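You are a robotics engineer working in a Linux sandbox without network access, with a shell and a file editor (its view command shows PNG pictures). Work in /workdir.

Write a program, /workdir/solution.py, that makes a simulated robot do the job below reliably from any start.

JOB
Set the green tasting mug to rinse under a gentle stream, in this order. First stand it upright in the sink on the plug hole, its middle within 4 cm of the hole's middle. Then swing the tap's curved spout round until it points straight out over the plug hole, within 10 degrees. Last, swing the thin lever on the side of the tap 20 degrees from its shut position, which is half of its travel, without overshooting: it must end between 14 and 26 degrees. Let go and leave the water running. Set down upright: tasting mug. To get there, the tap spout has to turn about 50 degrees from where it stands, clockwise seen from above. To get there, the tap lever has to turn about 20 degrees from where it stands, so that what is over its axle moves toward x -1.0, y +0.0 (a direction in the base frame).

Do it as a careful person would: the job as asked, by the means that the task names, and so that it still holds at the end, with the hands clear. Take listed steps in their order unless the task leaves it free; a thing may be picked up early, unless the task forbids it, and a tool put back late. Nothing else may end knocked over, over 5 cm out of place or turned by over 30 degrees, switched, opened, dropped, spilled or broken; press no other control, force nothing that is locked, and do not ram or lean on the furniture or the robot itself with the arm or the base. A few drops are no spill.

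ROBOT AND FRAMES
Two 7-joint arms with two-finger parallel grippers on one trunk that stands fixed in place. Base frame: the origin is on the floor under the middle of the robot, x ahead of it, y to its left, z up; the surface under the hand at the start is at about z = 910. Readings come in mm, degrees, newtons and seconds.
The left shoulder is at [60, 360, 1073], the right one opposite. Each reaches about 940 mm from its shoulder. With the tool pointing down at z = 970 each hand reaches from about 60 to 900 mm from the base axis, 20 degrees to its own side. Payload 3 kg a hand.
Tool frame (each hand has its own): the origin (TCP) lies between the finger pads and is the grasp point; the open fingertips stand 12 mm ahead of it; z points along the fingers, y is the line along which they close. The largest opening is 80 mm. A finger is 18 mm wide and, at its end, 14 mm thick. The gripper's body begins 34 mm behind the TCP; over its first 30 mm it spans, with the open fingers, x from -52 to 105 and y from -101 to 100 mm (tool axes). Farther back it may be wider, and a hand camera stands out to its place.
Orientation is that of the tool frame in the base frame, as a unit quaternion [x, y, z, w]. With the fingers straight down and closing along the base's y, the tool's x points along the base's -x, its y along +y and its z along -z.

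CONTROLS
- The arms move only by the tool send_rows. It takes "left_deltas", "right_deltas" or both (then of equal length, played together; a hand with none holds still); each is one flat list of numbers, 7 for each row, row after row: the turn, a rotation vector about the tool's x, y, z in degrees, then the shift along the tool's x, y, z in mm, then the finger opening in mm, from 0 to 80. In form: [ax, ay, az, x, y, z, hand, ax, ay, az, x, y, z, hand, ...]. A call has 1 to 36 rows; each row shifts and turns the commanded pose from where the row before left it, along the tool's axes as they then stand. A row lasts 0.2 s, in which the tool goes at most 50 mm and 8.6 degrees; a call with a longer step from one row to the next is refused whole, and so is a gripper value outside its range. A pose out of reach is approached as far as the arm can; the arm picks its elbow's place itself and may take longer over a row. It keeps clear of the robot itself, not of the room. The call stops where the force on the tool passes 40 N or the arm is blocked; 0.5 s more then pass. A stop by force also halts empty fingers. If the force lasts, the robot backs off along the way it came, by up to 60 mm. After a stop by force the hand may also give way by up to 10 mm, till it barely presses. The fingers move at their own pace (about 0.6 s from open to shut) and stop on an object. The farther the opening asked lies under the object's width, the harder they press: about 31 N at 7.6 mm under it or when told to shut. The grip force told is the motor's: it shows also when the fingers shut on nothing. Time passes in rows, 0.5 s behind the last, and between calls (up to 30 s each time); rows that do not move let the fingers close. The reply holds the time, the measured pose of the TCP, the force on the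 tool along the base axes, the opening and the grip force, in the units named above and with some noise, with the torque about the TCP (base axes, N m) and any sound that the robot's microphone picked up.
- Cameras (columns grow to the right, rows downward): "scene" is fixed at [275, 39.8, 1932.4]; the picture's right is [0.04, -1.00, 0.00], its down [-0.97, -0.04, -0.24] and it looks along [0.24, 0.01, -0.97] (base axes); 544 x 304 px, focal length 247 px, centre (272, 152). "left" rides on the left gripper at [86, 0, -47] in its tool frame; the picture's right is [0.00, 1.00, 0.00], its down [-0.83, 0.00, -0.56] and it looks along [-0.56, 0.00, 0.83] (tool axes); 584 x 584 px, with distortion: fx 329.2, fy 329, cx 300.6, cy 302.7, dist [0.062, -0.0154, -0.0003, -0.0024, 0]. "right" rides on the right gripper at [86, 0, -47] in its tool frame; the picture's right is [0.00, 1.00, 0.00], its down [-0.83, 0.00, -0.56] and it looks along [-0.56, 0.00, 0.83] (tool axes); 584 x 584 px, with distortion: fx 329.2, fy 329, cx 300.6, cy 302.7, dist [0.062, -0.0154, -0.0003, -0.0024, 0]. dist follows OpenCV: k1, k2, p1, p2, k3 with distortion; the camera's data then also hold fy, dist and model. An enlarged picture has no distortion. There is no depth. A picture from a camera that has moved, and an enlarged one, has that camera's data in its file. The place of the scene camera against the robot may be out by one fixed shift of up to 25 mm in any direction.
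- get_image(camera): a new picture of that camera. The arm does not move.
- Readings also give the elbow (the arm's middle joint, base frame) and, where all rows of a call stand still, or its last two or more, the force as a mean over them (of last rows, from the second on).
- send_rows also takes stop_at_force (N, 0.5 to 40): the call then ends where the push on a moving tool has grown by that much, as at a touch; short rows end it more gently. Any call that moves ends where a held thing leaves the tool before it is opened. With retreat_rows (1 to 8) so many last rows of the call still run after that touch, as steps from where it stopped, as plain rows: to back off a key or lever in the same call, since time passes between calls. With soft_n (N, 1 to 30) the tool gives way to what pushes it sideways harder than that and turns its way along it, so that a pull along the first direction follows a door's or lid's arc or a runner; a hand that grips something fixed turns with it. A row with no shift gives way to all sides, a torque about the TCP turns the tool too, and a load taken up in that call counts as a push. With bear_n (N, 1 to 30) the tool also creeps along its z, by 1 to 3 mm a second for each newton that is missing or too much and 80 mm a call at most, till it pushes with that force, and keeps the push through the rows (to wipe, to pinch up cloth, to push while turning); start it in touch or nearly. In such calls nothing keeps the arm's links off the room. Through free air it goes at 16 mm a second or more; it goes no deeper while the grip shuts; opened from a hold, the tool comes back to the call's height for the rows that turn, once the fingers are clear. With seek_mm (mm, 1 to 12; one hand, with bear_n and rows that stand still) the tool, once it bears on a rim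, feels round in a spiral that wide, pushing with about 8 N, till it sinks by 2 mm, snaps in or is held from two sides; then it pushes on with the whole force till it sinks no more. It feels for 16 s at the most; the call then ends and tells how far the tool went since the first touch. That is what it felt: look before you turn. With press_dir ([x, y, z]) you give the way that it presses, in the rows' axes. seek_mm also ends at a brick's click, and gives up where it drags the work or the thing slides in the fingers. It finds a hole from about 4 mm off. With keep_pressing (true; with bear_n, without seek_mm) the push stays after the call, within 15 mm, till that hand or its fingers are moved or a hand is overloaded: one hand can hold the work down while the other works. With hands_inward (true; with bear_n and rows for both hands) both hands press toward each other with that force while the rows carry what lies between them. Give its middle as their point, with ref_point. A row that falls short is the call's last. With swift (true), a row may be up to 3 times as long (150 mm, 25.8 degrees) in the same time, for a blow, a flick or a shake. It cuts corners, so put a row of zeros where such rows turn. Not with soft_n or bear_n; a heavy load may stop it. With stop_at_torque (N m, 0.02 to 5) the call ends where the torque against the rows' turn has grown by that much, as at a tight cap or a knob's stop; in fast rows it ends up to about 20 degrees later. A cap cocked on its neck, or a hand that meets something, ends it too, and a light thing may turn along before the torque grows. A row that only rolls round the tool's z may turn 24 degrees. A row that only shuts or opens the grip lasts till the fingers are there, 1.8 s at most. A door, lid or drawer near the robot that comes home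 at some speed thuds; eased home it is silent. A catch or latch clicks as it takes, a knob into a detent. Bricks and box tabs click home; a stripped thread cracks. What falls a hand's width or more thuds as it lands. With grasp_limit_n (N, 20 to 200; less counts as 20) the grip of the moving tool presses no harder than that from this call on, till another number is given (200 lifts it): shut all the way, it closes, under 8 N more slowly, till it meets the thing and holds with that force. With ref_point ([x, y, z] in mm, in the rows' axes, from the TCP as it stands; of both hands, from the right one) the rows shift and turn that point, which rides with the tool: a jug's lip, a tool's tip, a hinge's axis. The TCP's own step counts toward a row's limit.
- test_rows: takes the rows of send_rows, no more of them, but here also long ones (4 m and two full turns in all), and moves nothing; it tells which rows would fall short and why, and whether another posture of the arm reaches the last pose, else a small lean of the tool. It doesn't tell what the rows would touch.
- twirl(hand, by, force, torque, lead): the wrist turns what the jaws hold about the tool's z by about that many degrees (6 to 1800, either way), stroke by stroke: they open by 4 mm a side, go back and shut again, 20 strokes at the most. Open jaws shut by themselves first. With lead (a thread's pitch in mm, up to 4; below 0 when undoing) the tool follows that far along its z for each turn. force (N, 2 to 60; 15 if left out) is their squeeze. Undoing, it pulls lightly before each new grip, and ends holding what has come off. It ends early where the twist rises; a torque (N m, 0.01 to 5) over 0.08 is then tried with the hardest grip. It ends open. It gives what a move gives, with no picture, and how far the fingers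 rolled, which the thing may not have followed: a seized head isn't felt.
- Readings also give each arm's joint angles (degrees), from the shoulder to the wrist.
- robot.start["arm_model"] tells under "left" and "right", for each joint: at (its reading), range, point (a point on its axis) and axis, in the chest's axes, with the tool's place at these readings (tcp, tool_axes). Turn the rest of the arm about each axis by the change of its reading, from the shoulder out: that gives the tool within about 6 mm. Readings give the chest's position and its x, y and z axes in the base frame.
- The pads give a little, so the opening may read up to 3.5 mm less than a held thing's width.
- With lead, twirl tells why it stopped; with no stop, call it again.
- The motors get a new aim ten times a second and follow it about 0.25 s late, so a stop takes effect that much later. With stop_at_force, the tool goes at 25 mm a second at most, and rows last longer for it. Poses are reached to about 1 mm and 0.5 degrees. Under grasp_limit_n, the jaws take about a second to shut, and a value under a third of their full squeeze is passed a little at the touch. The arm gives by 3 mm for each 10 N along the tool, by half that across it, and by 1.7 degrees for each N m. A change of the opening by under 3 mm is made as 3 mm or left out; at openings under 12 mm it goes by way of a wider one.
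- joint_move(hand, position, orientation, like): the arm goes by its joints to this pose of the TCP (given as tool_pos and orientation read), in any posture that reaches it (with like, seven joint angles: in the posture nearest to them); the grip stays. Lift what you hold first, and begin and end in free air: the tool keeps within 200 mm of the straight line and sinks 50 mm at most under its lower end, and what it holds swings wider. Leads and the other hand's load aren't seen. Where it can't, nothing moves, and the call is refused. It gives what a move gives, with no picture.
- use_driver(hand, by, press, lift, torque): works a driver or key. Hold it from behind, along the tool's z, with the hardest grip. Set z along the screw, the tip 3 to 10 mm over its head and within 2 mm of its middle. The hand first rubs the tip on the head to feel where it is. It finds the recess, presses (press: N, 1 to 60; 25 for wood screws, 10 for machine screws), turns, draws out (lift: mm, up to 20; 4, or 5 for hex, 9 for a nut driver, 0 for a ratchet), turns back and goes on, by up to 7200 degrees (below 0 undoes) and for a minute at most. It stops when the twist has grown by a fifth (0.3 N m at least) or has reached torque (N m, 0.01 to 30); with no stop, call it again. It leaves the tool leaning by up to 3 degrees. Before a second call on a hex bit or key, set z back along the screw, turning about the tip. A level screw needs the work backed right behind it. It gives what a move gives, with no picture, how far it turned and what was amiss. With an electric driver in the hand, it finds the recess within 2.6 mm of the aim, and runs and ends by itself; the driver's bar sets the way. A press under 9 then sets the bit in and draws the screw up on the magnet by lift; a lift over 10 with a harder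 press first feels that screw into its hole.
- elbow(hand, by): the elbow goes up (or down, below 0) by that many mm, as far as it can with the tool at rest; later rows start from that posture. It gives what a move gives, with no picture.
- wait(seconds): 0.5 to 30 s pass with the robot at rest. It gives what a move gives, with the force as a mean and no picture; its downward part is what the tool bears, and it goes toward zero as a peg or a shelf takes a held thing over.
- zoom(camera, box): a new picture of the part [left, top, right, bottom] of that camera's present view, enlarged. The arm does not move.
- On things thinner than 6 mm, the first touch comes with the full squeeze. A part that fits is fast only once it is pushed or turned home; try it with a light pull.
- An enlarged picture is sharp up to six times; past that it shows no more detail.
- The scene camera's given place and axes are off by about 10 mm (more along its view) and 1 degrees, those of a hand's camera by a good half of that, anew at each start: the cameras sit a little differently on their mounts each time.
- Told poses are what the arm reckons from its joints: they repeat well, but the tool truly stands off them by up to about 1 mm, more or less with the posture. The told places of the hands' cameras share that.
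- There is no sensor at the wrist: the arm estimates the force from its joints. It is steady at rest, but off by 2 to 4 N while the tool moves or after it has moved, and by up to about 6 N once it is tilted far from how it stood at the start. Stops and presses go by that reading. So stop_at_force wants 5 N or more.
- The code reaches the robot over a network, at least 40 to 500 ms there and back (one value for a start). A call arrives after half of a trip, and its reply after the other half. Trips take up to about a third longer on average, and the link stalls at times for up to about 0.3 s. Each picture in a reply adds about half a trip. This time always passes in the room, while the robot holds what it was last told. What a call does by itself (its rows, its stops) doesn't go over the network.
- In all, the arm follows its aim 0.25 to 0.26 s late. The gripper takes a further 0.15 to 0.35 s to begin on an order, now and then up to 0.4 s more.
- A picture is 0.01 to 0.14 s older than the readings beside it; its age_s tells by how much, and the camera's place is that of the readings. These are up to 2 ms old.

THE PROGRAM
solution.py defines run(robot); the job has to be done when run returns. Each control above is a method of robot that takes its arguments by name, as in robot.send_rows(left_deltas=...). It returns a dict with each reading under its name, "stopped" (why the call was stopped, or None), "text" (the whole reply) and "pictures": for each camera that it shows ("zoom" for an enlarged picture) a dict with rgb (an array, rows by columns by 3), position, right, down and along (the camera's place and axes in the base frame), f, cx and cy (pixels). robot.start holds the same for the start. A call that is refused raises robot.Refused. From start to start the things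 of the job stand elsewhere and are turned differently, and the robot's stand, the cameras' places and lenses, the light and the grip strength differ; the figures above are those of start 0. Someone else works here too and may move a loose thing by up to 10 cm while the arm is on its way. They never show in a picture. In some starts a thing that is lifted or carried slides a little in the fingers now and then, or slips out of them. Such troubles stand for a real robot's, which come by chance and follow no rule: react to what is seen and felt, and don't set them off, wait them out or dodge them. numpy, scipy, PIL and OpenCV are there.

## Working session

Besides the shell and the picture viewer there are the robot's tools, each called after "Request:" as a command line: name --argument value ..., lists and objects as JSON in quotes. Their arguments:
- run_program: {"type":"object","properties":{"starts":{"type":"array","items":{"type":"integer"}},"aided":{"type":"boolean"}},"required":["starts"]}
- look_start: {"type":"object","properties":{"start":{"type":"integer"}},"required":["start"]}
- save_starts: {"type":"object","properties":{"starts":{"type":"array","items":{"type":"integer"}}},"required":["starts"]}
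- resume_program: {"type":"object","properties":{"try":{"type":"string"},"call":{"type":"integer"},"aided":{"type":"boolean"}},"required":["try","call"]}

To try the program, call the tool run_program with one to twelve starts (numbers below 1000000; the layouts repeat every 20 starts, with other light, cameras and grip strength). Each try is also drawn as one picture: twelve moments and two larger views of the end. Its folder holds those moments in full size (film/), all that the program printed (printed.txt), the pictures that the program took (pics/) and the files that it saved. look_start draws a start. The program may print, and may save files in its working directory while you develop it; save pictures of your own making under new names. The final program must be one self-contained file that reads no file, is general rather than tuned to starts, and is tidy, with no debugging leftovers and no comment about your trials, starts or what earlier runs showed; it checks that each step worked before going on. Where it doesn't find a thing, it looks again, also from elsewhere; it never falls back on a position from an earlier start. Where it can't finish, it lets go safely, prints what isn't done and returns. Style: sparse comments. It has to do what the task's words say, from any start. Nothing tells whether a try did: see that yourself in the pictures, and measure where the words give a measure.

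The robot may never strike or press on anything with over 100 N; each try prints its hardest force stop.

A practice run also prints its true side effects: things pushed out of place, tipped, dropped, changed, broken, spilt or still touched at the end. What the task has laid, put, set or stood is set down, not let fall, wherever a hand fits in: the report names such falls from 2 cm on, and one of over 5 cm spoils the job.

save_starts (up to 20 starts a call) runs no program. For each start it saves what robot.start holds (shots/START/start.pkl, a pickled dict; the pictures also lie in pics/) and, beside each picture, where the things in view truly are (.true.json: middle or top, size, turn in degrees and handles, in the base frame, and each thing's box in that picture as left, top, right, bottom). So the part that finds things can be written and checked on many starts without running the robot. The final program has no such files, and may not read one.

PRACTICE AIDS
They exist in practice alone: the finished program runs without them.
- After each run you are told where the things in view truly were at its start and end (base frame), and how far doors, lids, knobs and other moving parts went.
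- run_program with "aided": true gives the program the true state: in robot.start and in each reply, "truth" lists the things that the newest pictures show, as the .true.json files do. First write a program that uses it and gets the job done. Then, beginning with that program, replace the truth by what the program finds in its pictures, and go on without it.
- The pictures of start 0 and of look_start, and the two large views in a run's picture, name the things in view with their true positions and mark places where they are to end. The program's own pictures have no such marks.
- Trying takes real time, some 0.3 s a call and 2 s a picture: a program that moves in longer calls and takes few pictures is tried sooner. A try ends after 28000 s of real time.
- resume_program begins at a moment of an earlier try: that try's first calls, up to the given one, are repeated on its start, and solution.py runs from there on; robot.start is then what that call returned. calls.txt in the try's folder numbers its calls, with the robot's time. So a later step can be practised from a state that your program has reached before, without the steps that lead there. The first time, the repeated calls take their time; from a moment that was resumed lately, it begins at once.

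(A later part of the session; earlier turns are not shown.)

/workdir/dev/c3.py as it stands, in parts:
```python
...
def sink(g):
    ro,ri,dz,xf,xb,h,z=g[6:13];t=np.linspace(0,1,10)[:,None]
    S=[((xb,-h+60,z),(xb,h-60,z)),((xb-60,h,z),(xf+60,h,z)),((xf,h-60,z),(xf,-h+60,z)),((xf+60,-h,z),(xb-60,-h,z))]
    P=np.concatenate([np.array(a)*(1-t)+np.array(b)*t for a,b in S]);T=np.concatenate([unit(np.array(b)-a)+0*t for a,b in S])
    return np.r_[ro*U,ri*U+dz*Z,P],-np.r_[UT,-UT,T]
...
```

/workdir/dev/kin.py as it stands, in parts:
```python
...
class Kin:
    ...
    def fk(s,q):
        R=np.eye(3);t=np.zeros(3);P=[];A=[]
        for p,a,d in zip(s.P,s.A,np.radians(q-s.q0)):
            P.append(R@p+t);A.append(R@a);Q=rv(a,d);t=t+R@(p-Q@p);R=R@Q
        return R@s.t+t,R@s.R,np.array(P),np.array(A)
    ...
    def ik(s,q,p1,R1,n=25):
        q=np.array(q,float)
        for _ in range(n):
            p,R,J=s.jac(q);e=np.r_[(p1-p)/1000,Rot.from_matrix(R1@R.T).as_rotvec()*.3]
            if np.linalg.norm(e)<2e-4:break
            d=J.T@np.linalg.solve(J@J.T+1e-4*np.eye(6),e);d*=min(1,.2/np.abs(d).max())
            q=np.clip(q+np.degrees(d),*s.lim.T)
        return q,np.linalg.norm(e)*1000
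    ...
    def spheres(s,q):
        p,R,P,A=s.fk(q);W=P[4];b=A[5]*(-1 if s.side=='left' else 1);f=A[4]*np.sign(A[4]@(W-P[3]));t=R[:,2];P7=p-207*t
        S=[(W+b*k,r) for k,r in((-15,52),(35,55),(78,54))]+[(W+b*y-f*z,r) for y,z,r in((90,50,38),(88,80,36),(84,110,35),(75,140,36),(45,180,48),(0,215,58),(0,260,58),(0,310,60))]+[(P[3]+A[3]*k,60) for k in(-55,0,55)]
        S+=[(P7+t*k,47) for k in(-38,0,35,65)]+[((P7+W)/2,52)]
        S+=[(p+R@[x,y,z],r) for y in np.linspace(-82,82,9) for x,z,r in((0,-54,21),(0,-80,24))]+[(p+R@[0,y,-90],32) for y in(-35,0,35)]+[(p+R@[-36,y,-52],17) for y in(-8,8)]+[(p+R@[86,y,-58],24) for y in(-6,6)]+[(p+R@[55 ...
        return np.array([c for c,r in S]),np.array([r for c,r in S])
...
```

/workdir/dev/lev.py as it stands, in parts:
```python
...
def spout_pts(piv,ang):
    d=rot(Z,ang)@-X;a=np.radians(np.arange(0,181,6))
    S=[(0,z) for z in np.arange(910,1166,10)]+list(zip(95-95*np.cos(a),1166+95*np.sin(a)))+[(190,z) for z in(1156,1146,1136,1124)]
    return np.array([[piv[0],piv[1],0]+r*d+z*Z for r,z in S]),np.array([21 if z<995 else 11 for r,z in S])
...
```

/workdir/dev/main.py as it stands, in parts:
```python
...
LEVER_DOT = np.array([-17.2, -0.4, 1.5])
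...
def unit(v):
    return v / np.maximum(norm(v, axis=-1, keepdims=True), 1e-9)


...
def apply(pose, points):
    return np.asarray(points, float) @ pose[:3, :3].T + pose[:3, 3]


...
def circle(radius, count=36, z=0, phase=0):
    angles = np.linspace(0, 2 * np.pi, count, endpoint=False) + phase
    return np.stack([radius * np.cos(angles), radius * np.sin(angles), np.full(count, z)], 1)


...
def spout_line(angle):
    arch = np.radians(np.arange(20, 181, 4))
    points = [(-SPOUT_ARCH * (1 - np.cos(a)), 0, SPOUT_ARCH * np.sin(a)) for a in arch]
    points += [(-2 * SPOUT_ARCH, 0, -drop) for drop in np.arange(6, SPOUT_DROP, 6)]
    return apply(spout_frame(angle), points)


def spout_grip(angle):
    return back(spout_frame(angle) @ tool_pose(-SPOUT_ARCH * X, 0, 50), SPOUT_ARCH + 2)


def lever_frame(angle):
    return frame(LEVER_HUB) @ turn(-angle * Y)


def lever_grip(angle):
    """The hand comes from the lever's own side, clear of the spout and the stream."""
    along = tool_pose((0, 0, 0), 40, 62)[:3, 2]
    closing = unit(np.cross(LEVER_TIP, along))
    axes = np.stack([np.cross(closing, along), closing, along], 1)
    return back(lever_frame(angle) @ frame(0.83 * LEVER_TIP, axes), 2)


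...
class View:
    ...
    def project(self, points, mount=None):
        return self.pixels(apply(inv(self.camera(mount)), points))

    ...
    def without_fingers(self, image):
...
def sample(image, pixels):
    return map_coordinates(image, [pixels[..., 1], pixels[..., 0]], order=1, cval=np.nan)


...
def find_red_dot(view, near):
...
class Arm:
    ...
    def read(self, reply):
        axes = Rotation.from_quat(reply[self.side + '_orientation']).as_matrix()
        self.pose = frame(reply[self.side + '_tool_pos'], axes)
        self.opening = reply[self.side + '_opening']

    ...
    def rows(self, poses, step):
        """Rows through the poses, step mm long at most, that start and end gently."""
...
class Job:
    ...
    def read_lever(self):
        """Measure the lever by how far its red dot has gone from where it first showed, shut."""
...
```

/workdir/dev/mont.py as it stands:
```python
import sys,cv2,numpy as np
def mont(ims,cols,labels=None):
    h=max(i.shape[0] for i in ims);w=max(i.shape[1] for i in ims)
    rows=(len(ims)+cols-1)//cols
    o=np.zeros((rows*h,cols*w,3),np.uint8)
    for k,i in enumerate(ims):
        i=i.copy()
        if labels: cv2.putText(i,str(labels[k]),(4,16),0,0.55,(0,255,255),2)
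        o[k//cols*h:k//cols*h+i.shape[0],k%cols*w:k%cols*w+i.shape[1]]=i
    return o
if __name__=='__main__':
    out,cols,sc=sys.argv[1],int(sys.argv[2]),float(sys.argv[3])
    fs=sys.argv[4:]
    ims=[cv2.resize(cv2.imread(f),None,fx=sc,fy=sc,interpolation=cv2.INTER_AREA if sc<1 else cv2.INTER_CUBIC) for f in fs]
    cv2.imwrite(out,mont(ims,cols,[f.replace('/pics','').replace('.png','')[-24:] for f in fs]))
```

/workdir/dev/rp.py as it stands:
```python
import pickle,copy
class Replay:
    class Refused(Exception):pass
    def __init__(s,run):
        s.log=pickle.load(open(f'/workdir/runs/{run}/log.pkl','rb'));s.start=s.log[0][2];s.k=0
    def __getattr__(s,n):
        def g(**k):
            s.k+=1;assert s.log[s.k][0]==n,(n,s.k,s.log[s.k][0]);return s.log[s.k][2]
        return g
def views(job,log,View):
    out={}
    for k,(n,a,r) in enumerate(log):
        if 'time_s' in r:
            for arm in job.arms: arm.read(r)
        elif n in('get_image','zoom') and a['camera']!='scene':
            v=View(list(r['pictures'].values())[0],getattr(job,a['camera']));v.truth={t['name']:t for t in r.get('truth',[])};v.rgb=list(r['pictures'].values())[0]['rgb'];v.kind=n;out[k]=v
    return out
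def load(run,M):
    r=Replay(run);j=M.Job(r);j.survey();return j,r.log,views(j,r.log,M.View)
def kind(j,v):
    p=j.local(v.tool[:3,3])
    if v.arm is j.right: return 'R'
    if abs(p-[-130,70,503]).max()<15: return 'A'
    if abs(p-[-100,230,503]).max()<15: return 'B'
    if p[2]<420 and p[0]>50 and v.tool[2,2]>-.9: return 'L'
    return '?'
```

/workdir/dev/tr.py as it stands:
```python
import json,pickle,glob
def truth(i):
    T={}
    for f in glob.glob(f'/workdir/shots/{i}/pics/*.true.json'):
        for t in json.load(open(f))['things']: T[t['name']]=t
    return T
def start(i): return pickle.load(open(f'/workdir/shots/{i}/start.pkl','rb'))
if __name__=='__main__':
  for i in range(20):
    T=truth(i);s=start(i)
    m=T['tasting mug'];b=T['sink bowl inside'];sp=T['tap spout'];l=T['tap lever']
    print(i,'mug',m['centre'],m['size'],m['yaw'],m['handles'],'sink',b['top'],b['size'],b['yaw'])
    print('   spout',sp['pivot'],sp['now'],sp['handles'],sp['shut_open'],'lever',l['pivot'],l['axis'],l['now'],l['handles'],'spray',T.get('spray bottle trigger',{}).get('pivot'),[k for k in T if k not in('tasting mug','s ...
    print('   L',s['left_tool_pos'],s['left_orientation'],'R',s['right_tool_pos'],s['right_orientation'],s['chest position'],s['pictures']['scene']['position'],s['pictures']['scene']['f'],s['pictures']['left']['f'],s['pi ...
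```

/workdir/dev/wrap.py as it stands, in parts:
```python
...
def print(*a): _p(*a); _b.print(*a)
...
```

```bash
cd /workdir/dev && cat > ana.py <<'EOF'
import sys,pickle,re,glob,numpy as np
from kin import Kin,Rot
from lev import spout_pts
from tr import truth
np.set_printoptions(precision=0,suppress=True,linewidth=200)
def box(C,lo,hi): return np.linalg.norm(np.maximum(np.maximum(lo-C,C-hi),0),axis=1)
def clearances(run):
    log=pickle.load(open(f'{run}/log.pkl','rb'));st=log[0][2];T=truth(int(run.split('start')[-1])%20)
    hole=np.array(T['sink bowl inside']['top'])+[30,0,2];piv=hole[:2]+[205,0]
    b=np.array(T['spray bottle trigger']['centre'][:2])+[0,-36] if 'spray bottle trigger' in T else np.array([862,-269.])
    K={h:Kin(h,st) for h in('left','right')};q={h:np.array(st[h+'_joint angles']) for h in K};ang=50;best={}
    for k,(n,a,r) in enumerate(log):
        if n!='send_rows':continue
        h='left' if 'left_deltas' in a else 'right';rows=np.reshape(a[h+'_deltas'],(-1,7));q1=np.array(r[h+'_joint angles'])
        held=h=='left' and 20<r['left_opening']<26
        p,R=K[h].fk(q[h])[:2];w=np.cumsum(np.maximum(np.linalg.norm(rows[:,3:6],axis=1)/40,np.linalg.norm(rows[:,:3],axis=1)/8)+1e-6)
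        for row,s in zip(rows,w/w[-1]):
            p=p+R@row[3:6];R=R@Rot.from_rotvec(row[:3],degrees=True).as_matrix()
            qq=q1 if r['stopped'] else K[h].ik(q[h]+s*(q1-q[h]),p,R)[0]
            C,rad=K[h].spheres(qq);S,sr=spout_pts(piv,ang);D=(np.linalg.norm(C[:,None]-S,axis=2)-sr).min(1)-rad
            ins=np.maximum(np.minimum(183-abs(C[:,0]-piv[0]+235),228-abs(C[:,1]-piv[1])),0)
            o='right' if h=='left' else 'left';C2,r2=K[o].spheres(q[o])
            d=dict(tap=999 if held else D.min(),wall=(piv[0]+69-C[:,0]-rad).min(),top=(np.hypot(ins,np.maximum(C[:,2]-913,0))-rad).min(),
              bot=(box(C,np.r_[b-[29,56],910],np.r_[b+[29,56],1180])-rad).min(),arm=(np.linalg.norm(C[:,None]-C2,axis=2)-r2-rad[:,None]).min())
            if h=='right':d['rack']=(box(C,np.array([hole[0]-63,-2000,910]),np.array([2000,hole[1]-622,1010]))-rad).min()
            elif ang==0:d['wet']=(np.sqrt(((C[:,:2]-S[-1,:2])**2).sum(1)+np.maximum(C[:,2]-S[-1,2],0)**2)-rad).min()
            for key,v in d.items():
                if v<best.get(h[0]+key,(999,))[0]:best[h[0]+key]=(v,k)
        q[h]=q1
        if held:ang=50*(abs(r['left_tool_pos'][1]-hole[1])>40)
    return ' '.join(f'{a}={v:.0f}#{k}' for a,(v,k) in sorted(best.items()) if v<60)
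if __name__=='__main__':
  for run in sys.argv[1:]:
    t=open(f'{run}/trace.txt').read()
    mugs=[];[mugs.append(m) for m in re.findall(r"'g mug', \((\[.*?\], \S+ \d+)",t) if m not in mugs[-1:]]
    print(run.split('/')[-1],'spout',*re.findall(r'inspect \(\((\S+?)\)',t),'lever',*re.findall(r'read_lever \(?\(?([-\d.]+)',t),'plan',*re.findall(r'plan_carry (.*)',t),'stops',t.count('stopped'),'|',clearances(run), *re.findall(r"\{.*\}",t))
    if len(mugs)>3:print('     ',*mugs,sep=' ; ')
EOF
python3 ana.py ../runs/006_* ; for i in 4 14; do grep -A22 -m1 read_lever ../runs/006_start$i/trace.txt | cut -c1-130|grep -v 'l 10\|l 21\|l 24'; done
cat > t5.py <<'EOF'
from main import *
import main,sys
from rp import *
from mont import mont
np.set_printoptions(precision=1, suppress=True, linewidth=200)
ims=[];lab=[]
for run in sys.argv[1:]:
    j,log,V=load(run.split('/')[-1],main);o=[]
    for n,(k,v) in enumerate([(k,v) for k,v in V.items() if kind(j,v)=='L']):
        l=v.truth['tap lever']['now'];j.left.look=lambda:v;j.read_lever()
        pixel=find_red_dot(v,apply(j.sink@lever_frame(0),LEVER_DOT))
        o.append(f"{l}:{j.lever} {pixel-v.project(apply(j.tap@lever_frame(l),LEVER_DOT))}")
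        if n<2:
            c=np.round(pixel).astype(int)-20;im=cv2.resize(v.rgb[c[1]:c[1]+40,c[0]:c[0]+40,::-1].copy(),None,fx=4,fy=4,interpolation=cv2.INTER_CUBIC)
            cv2.circle(im,tuple(np.round((pixel-c+.5)*4-.5).astype(int)),1,(0,255,255),-1);ims.append(im);lab.append(f'{run[-2:]} {l} {j.lever}')
    print(run[-7:],(j.tap-j.sink)[:3,3],*o[1:])
cv2.imwrite('a.png',mont(ims,8,lab))
EOF
python3 t5.py ../runs/006_*
```

```text
006_start10 spout 50.5 49.0 0.5 0.5 lever plan (200, 75) stops 4 | ltap=25#34 ltop=45#50 lwall=35#48 lwet=41#49 {'stopped in row 13 (right hand)': "the force on the tool changed by as much as was asked; the commanded pose now lies on the row's line, as far along as the tool got"} {'stopped in row 4 (right hand)': "the force on the tool changed by as much as was asked; the commanded pose now lies on the row's line, as far along as the tool got"}
006_start11 spout 49.0 48.0 0.5 0.5 lever plan (192, 79) stops 4 | ltap=24#34 ltop=44#49 lwall=35#47 lwet=41#49 {'stopped in row 12 (right hand)': "the force on the tool changed by as much as was asked; the commanded pose now lies on the row's line, as far along as the tool got"} {'stopped in row 4 (right hand)': "the force on the tool changed by as much as was asked; the commanded pose now lies on the row's line, as far along as the tool got"}
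006_start12 spout 50.0 49.0 0.0 0.0 lever plan (194, 65) stops 4 | ltap=23#37 ltop=43#50 lwall=35#48 lwet=41#51 {'stopped in row 13 (right hand)': "the force on the tool changed by as much as was asked; the commanded pose now lies on the row's line, as far along as the tool got"} {'stopped in row 4 (right hand)': "the force on the tool changed by as much as was asked; the commanded pose now lies on the row's line, as far along as the tool got"}
006_start13 spout 51.0 50.0 0.0 0.0 0.0 lever plan (192, 85) stops 4 | ltap=24#34 ltop=43#50 lwall=35#47 lwet=41#51 {'stopped in row 13 (right hand)': "the force on the tool changed by as much as was asked; the commanded pose now lies on the row's line, as far along as the tool got"} {'stopped in row 4 (right hand)': "the force on the tool changed by as much as was asked; the commanded pose now lies on the row's line, as far along as the tool got"}
006_start14 spout 49.5 47.5 1.0 1.0 1.0 lever plan (196, 75) stops 4 | ltap=24#35 ltop=43#48 lwall=38#45 lwet=36#65 {'stopped in row 13 (right hand)': "the force on the tool changed by as much as was asked; the commanded pose now lies on the row's line, as far along as the tool got"} {'stopped in row 4 (right hand)': "the force on the tool changed by as much as was asked; the commanded pose now lies on the row's line, as far along as the tool got"}
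006_start3 spout 49.5 50.0 0.0 0.0 lever plan (205, 83) stops 4 | ltap=24#30 ltop=44#46 lwall=36#44 lwet=41#45 {'stopped in row 13 (right hand)': "the force on the tool changed by as much as was asked; the commanded pose now lies on the row's line, as far along as the tool got"} {'stopped in row 3 (right hand)': "the force on the tool changed by as much as was asked; the commanded pose now lies on the row's line, as far along as the tool got"}
006_start4 spout 49.5 47.5 0.0 0.0 0.0 lever plan (194, 75) stops 4 | ltap=24#35 ltop=44#48 lwall=35#45 lwet=40#62 {'stopped in row 8 (right hand)': "the force on the tool changed by as much as was asked; the commanded pose now lies on the row's line, as far along as the tool got"} {'stopped in row 4 (right hand)': "the force on the tool changed by as much as was asked; the commanded pose now lies on the row's line, as far along as the tool got"}
006_start5 spout 49.0 49.5 0.0 0.0 lever plan (187, 71) stops 4 | ltap=25#39 ltop=45#51 lwall=36#49 lwet=40#51 {'stopped in row 13 (right hand)': "the force on the tool changed by as much as was asked; the commanded pose now lies on the row's line, as far along as the tool got"} {'stopped in row 4 (right hand)': "the force on the tool changed by as much as was asked; the commanded pose now lies on the row's line, as far along as the tool got"}
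006_start6 spout 48.0 49.0 0.0 0.0 0.0 lever plan (198, 85) stops 4 | ltap=24#38 ltop=45#50 lwall=35#48 lwet=39#67 {'stopped in row 13 (right hand)': "the force on the tool changed by as much as was asked; the commanded pose now lies on the row's line, as far along as the tool got"} {'stopped in row 4 (right hand)': "the force on the tool changed by as much as was asked; the commanded pose now lies on the row's line, as far along as the tool got"}
006_start7 spout 49.5 49.0 0.5 0.5 lever plan (245, 88) stops 4 | ltap=23#35 ltop=43#47 lwall=35#46 lwet=42#47 {'stopped in row 13 (right hand)': "the force on the tool changed by as much as was asked; the commanded pose now lies on the row's line, as far along as the tool got"} {'stopped in row 4 (right hand)': "the force on the tool changed by as much as was asked; the commanded pose now lies on the row's line, as far along as the tool got"}
006_start8 spout 48.0 45.5 0.0 0.0 lever plan (212, 79) stops 4 | ltap=25#37 ltop=44#50 lwall=36#48 lwet=41#51 {'stopped in row 13 (right hand)': "the force on the tool changed by as much as was asked; the commanded pose now lies on the row's line, as far along as the tool got"} {'stopped in row 4 (right hand)': "the force on the tool changed by as much as was asked; the commanded pose now lies on the row's line, as far along as the tool got"}
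006_start9 spout 50.5 51.0 0.0 0.0 lever plan (202, 85) stops 4 | ltap=23#32 ltop=43#47 lwall=33#45 lwet=42#47 {'stopped in row 12 (right hand)': "the force on the tool changed by as much as was asked; the commanded pose now lies on the row's line, as far along as the tool got"} {'stopped in row 4 (right hand)': "the force on the tool changed by as much as was asked; the commanded pose now lies on the row's line, as far along as the tool got"}
> read_lever None
   #44 l 7 94.9 [803.1, 64.4, 1067.4] F [5.4, 2.3, 0.3] op 35.5 0.0 [-106, -66, 108, 78, 1, 43, 72]  
   #45 l 14 98.4 [826.8, 84.7, 1051.0] F [5.8, 1.2, -1.0] op 35.5 0.0 [-111, -67, 110, 74, 2, 42, 71]  
   #46 l 3 100.1 [826.9, 84.3, 1050.9] F [6.1, 0.3, -0.9] op 11.4 35.6 [-111, -67, 110, 75, 2, 42, 71]  
   #47 l 18 104.4 [798.2, 84.2, 1045.5] F [13.2, -2.3, -0.3] op 11.4 36.1 [-99, -81, 98, 90, 2, 28, 92]  
   #48 l 3 106.7 [798.2, 84.2, 1045.5] F [6.2, 1.4, -0.3] op 41.5 0.0 [-99, -81, 98, 90, 2, 28, 92]  
   #49 l 9 109.2 [760.4, 58.7, 1054.9] F [5.5, 2.2, -0.4] op 41.5 0.2 [-92, -80, 96, 95, 2, 30, 92]  
   #50 l 8 111.5 [725.4, 33.1, 1064.1] F [5.4, 2.6, -1.2] op 80.1 0.1 [-86, -79, 95, 98, 2, 33, 92]  
   #51 l 7 113.7 [739.7, 31.1, 1066.6] F [5.2, 2.8, -1.1] op 80.1 0.1 [-91, -71, 99, 93, 2, 37, 82]  
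   #52 pic left [('g mug', ([629.0, 150.0, 787.0], -5.0, 0)), ('spout', -0.2), ('lever', 19.2)]
> read_lever None
   #53 l 22 119.1 [492.6, 219.0, 1245.9] F [0.6, 0.4, -0.2] op 80.1 0.1 [3, -34, 12, 133, 11, 56, -10]  
   #54 pic left [('g mug', ([629.0, 150.0, 787.0], -5.0, 0)), ('spout', -0.2), ('lever', 19.2)]
   #56 pic left [('g mug', ([629.0, 150.0, 787.0], -5.0, 0)), ('spout', -0.2), ('lever', 19.2)]
> inspect ((0.0), ([610.7, 152. , 834.6]))
   #58 pic left [('g mug', ([629.0, 150.0, 787.0], -5.0, 0)), ('spout', -0.2), ('lever', 19.2)]
> read_lever None
   #59 l 7 130.7 [775.1, 65.3, 1056.5] F [5.6, 2.2, -0.8] op 35.7 0.0 [-95, -82, 95, 92, 14, 32, 81]  
   #60 l 14 134.2 [802.3, 84.0, 1047.1] F [6.2, 2.6, -0.2] op 35.7 0.1 [-100, -82, 96, 88, 14, 30, 80]  
   #61 l 3 135.9 [802.2, 86.2, 1047.4] F [4.1, 6.5, -0.3] op 11.6 35.8 [-100, -82, 96, 88, 14, 30, 81]  
   #62 l 8 138.2 [798.9, 86.2, 1046.3] F [11.2, 5.3, 4.0] op 11.4 35.7 [-99, -86, 94, 90, 14, 27, 84]  
> read_lever None
   #44 l 7 97.1 [750.9, 63.5, 1067.8] F [3.9, -0.1, 0.7] op 35.6 0.1 [-95, -62, 105, 92, -1, 39, 74]  
   #45 l 14 100.6 [774.4, 83.5, 1050.2] F [3.6, 0.2, 1.2] op 35.6 0.1 [-100, -63, 107, 90, -1, 37, 74]  
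   #46 l 3 102.3 [774.3, 83.0, 1050.0] F [2.8, -0.1, 1.5] op 11.5 23.8 [-100, -63, 107, 90, -1, 37, 74]  
   #47 l 18 106.6 [745.8, 83.2, 1043.8] F [11.9, -0.8, -0.1] op 11.4 23.8 [-89, -79, 97, 103, 0, 24, 94]  
   #48 l 3 108.8 [745.8, 83.2, 1043.8] F [4.9, 0.6, -0.1] op 41.4 0.0 [-89, -79, 97, 103, 0, 24, 94]  
   #49 l 9 111.3 [707.9, 58.6, 1053.5] F [4.7, 0.8, -1.0] op 41.4 0.1 [-82, -78, 95, 107, 0, 27, 94]  
   #50 l 8 113.6 [671.8, 33.3, 1062.7] F [4.6, 0.2, 0.1] op 80.0 0.1 [-76, -78, 94, 109, 0, 31, 94]  
   #51 l 7 115.7 [689.4, 27.1, 1066.6] F [4.7, -0.1, -0.5] op 80.0 0.1 [-81, -69, 98, 102, 0, 36, 84]  
   #52 pic left [('g mug', ([581.0, 146.0, 787.0], -9.0, 0)), ('spout', 0.7), ('lever', 19.1)]
> read_lever None
   #53 l 22 121.1 [443.0, 218.2, 1243.4] F [1.8, -0.7, -1.4] op 80.0 0.0 [11, -42, 7, 140, 8, 58, -6]  
   #54 pic left [('g mug', ([581.0, 146.0, 787.0], -9.0, 0)), ('spout', 0.7), ('lever', 19.1)]
   #56 pic left [('g mug', ([581.0, 146.0, 787.0], -9.0, 0)), ('spout', 0.7), ('lever', 19.1)]
> inspect ((1.0), ([561.8, 148.8, 833.9]))
   #58 pic left [('g mug', ([581.0, 146.0, 787.0], -9.0, 0)), ('spout', 0.7), ('lever', 19.1)]
> read_lever None
   #59 l 7 132.7 [725.9, 63.0, 1058.2] F [4.3, -0.5, 1.1] op 35.8 0.0 [-86, -77, 95, 102, 9, 30, 81]  
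   #60 l 14 136.2 [752.4, 83.8, 1047.2] F [3.1, 0.1, 0.1] op 35.8 0.0 [-91, -78, 97, 100, 10, 27, 81]  
   #61 l 3 137.9 [752.4, 86.9, 1047.4] F [0.0, 3.8, 0.7] op 11.9 24.1 [-91, -78, 97, 100, 10, 27, 81]  
   #62 l 9 140.4 [746.9, 86.9, 1045.7] F [13.2, 2.8, 2.5] op 11.6 23.5 [-89, -83, 95, 103, 11, 24, 86]  
start10 [ 0.8 -0.8  0.3] 18.9:19.25 [-0.4 -0.1]
start11 [-0.   0.  -0.1] 19.3:17.5 [-1.   1.4]
start12 [ 0.1 -0.4 -0.5] 19.2:17.5 [-0.4  1.2]
start13 [ 0.7 -1.5 -2. ] 19.5:16.0 [-0.5  2.7] 19.5:16.5 [-1.7  2.3]
start14 [-2.   2.3  0.5] 19.1:14.0 [-0.9  3.5] 19.1:14.0 [0.2 3.5] 23.3:18.25 [-0.8  3.4]
_start3 [ 0.7 -0.7  0.3] 19.2:17.0 [-0.6  1.5]
_start4 [ 0.5 -0.5  0.3] 19.2:15.75 [-0.3  2.6] 19.2:16.0 [-0.1  2.3] 20.1:18.75 [-0.6  0.9]
_start5 [-0.4  0.4 -0. ] 19.3:17.0 [-0.9  1.8]
_start6 [-0.3  0.5  0.5] 19.3:16.0 [0.2 2.1] 19.3:16.0 [-0.1  2.2] 20.3:17.5 [0.3 1.7]
_start7 [-0.5  0.5 -0.2] 19.2:18.0 [-0.8  0.9]
_start8 [-0.5  0.5 -0.2] 19.3:18.25 [-0.3  0.8]
_start9 [ 1.4 -1.5  0.2] 19.2:18.0 [-0.7  0.8]
```

View /workdir/dev/a.png

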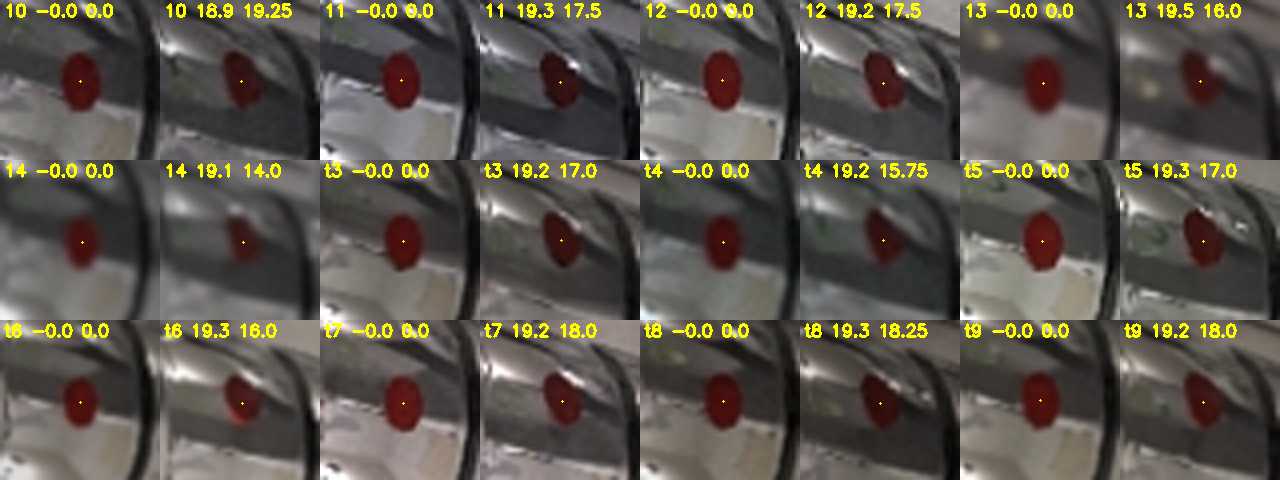

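```bash
cd /workdir/dev && sed -i 's/, \*re.findall(r"\\{.\*\\}",t))/, *[x for x in re.findall(r"\\{.*\\}",t) if "as was asked" not in x or "sound" in x], "down",[round(float(z)-814.5) for z in re.findall(r"([\\d.]+)\\] F.*stopped in",t)])/' ana.py && grep -A15 plan_carry ../runs/006_start4/trace.txt | cut -c1-150; cat > t6.py <<'EOF'
from main import *
import main,sys,pickle
from rp import *
np.set_printoptions(precision=1, suppress=True, linewidth=200)
D={}
for run in sys.argv[1:]:
    j,log,V=load(run.split('/')[-1],main);o=[]
    v=[v for v in V.values() if kind(j,v)=='L'][0];j.left.look=lambda:v;j.read_lever();del j.left.look
    for k,(n,a,r) in enumerate(log):
        if 'left_deltas' in a and a['left_deltas'][-1]==0:
            j.left.read(r);f=(lambda a:j.tap@lever_grip(a)) if r['left_opening']<15 else (lambda a:j.sink@spout_grip(a))
            o.append('%.1f'%min(np.arange(-10,60,.1),key=lambda a:abs((inv(j.left.pose)@f(a))[1,3])))
        elif k in V and o and o[-1][0]!='(':o.append('(%.1f)'%V[k].truth['tap lever' if kind(j,V[k])=='L' else 'tap spout']['now'])
    print(run[-7:],*o)
EOF
python3 t6.py ../runs/005_* ../runs/006_*
cat > t7.py <<'EOF'
from main import *
import main,sys,pickle
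from rp import *
from multiprocessing import Pool
np.set_printoptions(precision=1, suppress=True, linewidth=220)
A=np.arange(-75,75,.5)
def one(run):
    j,log,V=load(run.split('/')[-1],main);out=[]
    for k,v in V.items():
        if kind(j,v) in 'AB' and 'tap spout' in v.truth:
            im=v.without_fingers(v.grey);S=[]
            for a in A:
                line=apply(j.sink,spout_line(a));across = unit(np.cross(np.gradient(line, axis=0), line - v.eye))
                S.append(abs(np.diff(sample(im,v.project(line[:,None]+np.linspace(-2.1,2.1,22)[:,None]*10.7*across[:,None])))))
            out.append((run,kind(j,v),v.truth['tap spout']['now'],np.array(S,np.float32)))
    return out
if __name__=='__main__':
    cv2.setNumThreads(0);R=sum(map(one,sys.argv[1:]),[]);pickle.dump(R,open('sp.pkl','wb'))
    for clip in(.03,.06,.1):
      for mode in range(5):
        def sc(s):
            s=np.minimum(s,clip);m=lambda i:s[...,i].mean(-1);r=np.r_
            g=[m(r[5:16])-m(r[:4,17:21]),m(r[5:16])-.5*m(r[:4,17:21]),np.minimum(m(r[5:10]),m(r[11:16]))-m(r[1:4,17:20]),np.minimum(m(r[5:9]),m(r[12:16]))-.5*m(r[1:4,17:20]),m(r[7:14])-m(r[:4,17:21])][mode]
            return np.nan_to_num(g).mean(1)/clip
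        E={0:[],50:[]};C=[]
        for a,b in zip(R[::2],R[1::2]):
            s=gaussian_filter1d((sc(a[3])+sc(b[3]))/2,2);E[50*(a[2]>25)].append(A[s.argmax()]-a[2]);C.append((s.max(),s[abs(A-a[2])>8].max()))
        C=np.array(C);print(clip,mode,*['%d: %.1f+-%.1f [%.1f %.1f]'%(k,np.mean(e),np.std(e),min(e),max(e)) for k,e in E.items()],'min peak %.2f max second %.2f ratio %.2f'%(C[:,0].min(),C[:,1].max(),(C[:,1]/C[:,0]).max()))
EOF
python3 t7.py ../runs/005_* ../runs/006_*
```

```text
> plan_carry (194, 75)
   #12 r 20 18.8 [473.3, -255.9, 1044.3] F [-1.5, -0.8, 0.2] op 80.1 0.0 [-7, -20, 20, 143, 8, 56, 83]  
   #13 pic right [('g mug', ([524.0, -259.0, 957.0], -40.0, 0)), ('spout', 50.0), ('lever', -0.0)]
   #14 r 7 21.2 [474.8, -255.5, 1026.6] F [-1.6, 1.0, 0.9] op 35.9 0.2 [-7, -19, 21, 145, 8, 53, 84]  
   #15 r 16 25.1 [474.2, -254.4, 984.8] F [-1.0, 0.0, -0.3] op 35.9 0.0 [-7, -14, 22, 147, 8, 46, 85]  
   #16 r 3 26.9 [474.5, -254.4, 985.9] F [-0.9, -0.9, 1.7] op 6.0 35.7 [-7, -15, 22, 148, 8, 46, 84]  
   #17 pic right [('g mug', ([523.0, -257.0, 958.0], -38.0, 1)), ('spout', 50.0), ('lever', -0.0)]
   #18 r 8 29.5 [473.7, -255.5, 1018.2] F [-0.8, 0.6, -4.9] op 6.0 35.7 [-7, -18, 21, 145, 8, 53, 84]  
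   #19 r 24 35.0 [586.5, 127.2, 850.0] F [-2.2, -0.2, -4.4] op 5.8 35.5 [22, 49, 27, 84, -25, 53, 104]  
   #20 r 18 37.3 [587.0, 127.3, 832.2] F [-0.4, -1.4, -1.8] op 5.6 36.4 [22, 50, 26, 84, -26, 52, 104] stopped in row 8 (right hand): the force on the
   #21 r 14 38.8 [587.0, 127.3, 832.1] F [-0.8, -0.7, -1.5] op 5.6 36.2 [22, 50, 26, 84, -26, 52, 104] stopped in row 4 (right hand): the force on the
   #22 r 3 40.5 [587.0, 127.3, 832.1] F [-0.5, -0.7, 0.4] op 35.5 0.1 [23, 50, 26, 84, -26, 52, 104]  
   #23 r 9 43.0 [586.7, 127.1, 877.4] F [-0.6, 0.4, -0.7] op 35.5 0.0 [22, 46, 27, 84, -24, 55, 103]  
   #24 r 8 45.3 [586.5, 127.6, 921.6] F [-1.9, 0.1, -0.9] op 80.1 0.1 [21, 42, 28, 84, -22, 59, 102]  
   #25 pic right [('g mug', ([629.0, 150.0, 787.0], -5.0, 0)), ('spout', 50.0), ('lever', -0.0)]
> carry_mug (([610.7, 152. , 834.6]), -10, 'bbox', ([629.4, 148.8]))
_start1 48.0 0.1 (-0.3) -0.1 18.3 (19.0)
start17 50.4 0.4 (-0.0) 0.3 17.0 (18.1)
start19 50.2 0.3 (-0.4) 1.8 16.4 (16.7) 15.9 18.9 (19.5)
_start2 48.3 0.2 (-0.1) 1.2 15.8 (16.7) 15.7 18.9 (19.8)
start10 49.0 0.6 (0.6) -0.0 18.7 (18.9)
start11 48.1 0.1 (0.1) -0.2 18.4 (19.3)
start12 49.0 0.2 (-0.1) -0.6 18.4 (19.2)
start13 49.9 0.2 (-0.2) -0.4 18.8 (19.5)
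start14 47.7 -0.0 (0.7) -0.4 18.6 (19.1) 17.0 20.7 22.8 (23.3)
_start3 50.0 0.3 (0.1) -0.0 18.4 (19.2)
_start4 47.1 0.1 (-0.2) -0.0 18.8 (19.2) 17.6 19.9 (20.1)
_start5 49.5 -0.0 (0.1) -0.3 18.4 (19.3)
_start6 49.2 -0.0 (0.1) -0.4 18.7 (19.3) 17.7 19.8 (20.3)
_start7 49.1 0.3 (-0.0) -0.8 18.3 (19.2)
_start8 45.4 -0.3 (-0.0) -0.4 18.8 (19.3)
_start9 50.9 0.5 (0.0) -0.3 18.6 (19.2)
0.03 0 0: 0.1+-0.2 [-0.1 0.6] 50: -0.7+-1.1 [-3.0 1.5] min peak 0.40 max second 0.60 ratio 0.96
0.03 1 0: 0.1+-0.2 [-0.3 0.6] 50: -0.9+-1.6 [-6.0 1.5] min peak 0.59 max second 0.74 ratio 0.99
0.03 2 0: 0.1+-0.2 [-0.3 0.6] 50: -0.5+-1.3 [-5.0 2.0] min peak 0.30 max second 0.52 ratio 0.94
0.03 3 0: 0.0+-0.2 [-0.6 0.5] 50: -0.1+-1.7 [-5.5 2.0] min peak 0.46 max second 0.65 ratio 0.97
0.03 4 0: 0.5+-0.2 [0.2 1.1] 50: -1.7+-2.1 [-9.0 1.5] min peak 0.38 max second 0.62 ratio 1.00
0.06 0 0: 0.2+-0.2 [-0.1 0.6] 50: -0.8+-1.3 [-4.5 2.0] min peak 0.39 max second 0.59 ratio 0.97
0.06 1 0: 0.1+-0.2 [-0.1 0.6] 50: -1.0+-1.5 [-5.0 2.0] min peak 0.50 max second 0.68 ratio 0.99
0.06 2 0: 0.2+-0.2 [-0.1 0.6] 50: -0.5+-1.1 [-3.0 2.0] min peak 0.26 max second 0.48 ratio 0.93
0.06 3 0: 0.0+-0.2 [-0.6 0.5] 50: 0.1+-1.8 [-4.5 2.0] min peak 0.32 max second 0.57 ratio 0.97
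0.06 4 0: 0.6+-0.2 [0.4 1.4] 50: -2.2+-2.1 [-9.0 2.0] min peak 0.37 max second 0.61 ratio 1.00
0.1 0 0: 0.2+-0.2 [-0.1 0.6] 50: -0.8+-1.4 [-4.5 1.5] min peak 0.33 max second 0.51 ratio 0.96
0.1 1 0: 0.1+-0.2 [-0.1 0.6] 50: -0.9+-1.6 [-5.0 1.5] min peak 0.40 max second 0.57 ratio 0.98
0.1 2 0: 0.2+-0.2 [-0.1 0.8] 50: -0.6+-1.2 [-3.0 1.5] min peak 0.18 max second 0.38 ratio 0.91
0.1 3 0: 0.1+-0.2 [-0.6 0.5] 50: -0.0+-1.9 [-5.0 2.0] min peak 0.22 max second 0.45 ratio 0.97
0.1 4 0: 0.8+-0.2 [0.4 1.4] 50: -2.6+-1.9 [-8.0 1.0] min peak 0.31 max second 0.52 ratio 1.00
```

```bash
cd /workdir/dev && cat > slide.py <<'EOF'
import sys,pickle,numpy as np
for run in sys.argv[1:]:
    log=pickle.load(open(f'{run}/log.pkl','rb'));o=[]
    for k,(n,a,r) in enumerate(log):
        if 'right_deltas' in a and a['right_deltas'][-1]==0:
            m=[t for t in r.get('truth',[]) if t['name']=='tasting mug']
            if m:o.append('#%d %.0f/%d'%(k,r['right_tool_pos'][2]-m[0]['centre'][2],m[0]['tilt']))
    print(run[-7:],*o)
EOF
python3 slide.py ../runs/005_* ../runs/006_*; python3 - <<'EOF'
from tr import *
import numpy as np
for i in range(20):
    s=start(i);h=np.array(truth(i)['sink bowl inside']['top'])+[30,0,2];print(i,(s['left_tool_pos']-h).round(),(s['right_tool_pos']-h).round(),end=' | ' if i%2==0 else '\n')
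EOF
```

```text
_start1 #21 28/1 #23 28/2 #24 29/2 #25 29/2 #26 28/1
start17 #16 27/0 #18 28/2 #19 29/2 #20 28/1 #21 28/1
start19 #16 27/1 #18 28/2 #19 28/2 #20 28/1 #21 27/1
_start2 #18 27/1 #20 28/2 #21 28/1 #22 27/1 #23 27/1
start10 #18 28/0 #20 30/2 #21 30/2 #22 29/1 #23 29/1
start11 #18 28/1 #20 29/2 #21 28/2 #22 29/1 #23 28/1
start12 #18 27/0 #20 28/2 #21 28/1 #22 28/1 #23 28/1
start13 #18 28/1 #20 29/2 #21 29/2 #22 29/1 #23 29/1
start14 #16 27/1 #18 28/2 #19 28/1 #20 28/1 #21 27/1
_start3 #14 27/0 #16 28/2 #17 29/1 #18 27/0 #19 28/1
_start4 #16 28/1 #18 42/3 #19 45/2 #20 44/1 #21 44/1
_start5 #20 28/1 #22 29/2 #23 29/2 #24 28/1 #25 27/0
_start6 #19 27/1 #21 29/2 #22 28/2 #23 28/1 #24 28/1
_start7 #16 28/1 #18 29/2 #19 28/2 #20 28/1 #21 28/1
_start8 #18 28/1 #20 29/2 #21 28/1 #22 28/1 #23 28/1
_start9 #16 27/1 #18 28/2 #19 33/1 #20 32/1 #21 32/1
0 [-121.   54.  609.] [-140. -292.  592.] | 1 [-188.   91.  592.] [-154. -373.  571.]
2 [-148.   83.  615.] [-150. -309.  556.] | 3 [-205.   -4.  621.] [-146. -340.  543.]
4 [-200.   87.  641.] [-137. -368.  557.] | 5 [-71.  94. 553.] [-181. -351.  589.]
6 [-179.   46.  633.] [-164. -306.  588.] | 7 [-178.  120.  580.] [-165. -360.  619.]
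8 [-164.   73.  567.] [ -95. -334.  558.] | 9 [-55. 134. 566.] [-135. -360.  557.]
10 [-104.  145.  623.] [-152. -319.  640.] | 11 [-119.   99.  609.] [-157. -283.  627.]
12 [-29.  98. 561.] [ -78. -303.  552.] | 13 [-169.   77.  576.] [-144. -330.  597.]
14 [-123.   31.  594.] [-116. -314.  552.] | 15 [-155.  102.  582.] [ -20. -322.  534.]
16 [-70. 159. 635.] [ -94. -271.  598.] | 17 [-124.  148.  592.] [-214. -357.  608.]
18 [-39.  64. 557.] [ -92. -312.  608.] | 19 [-188.   15.  573.] [ -64. -346.  573.]
```

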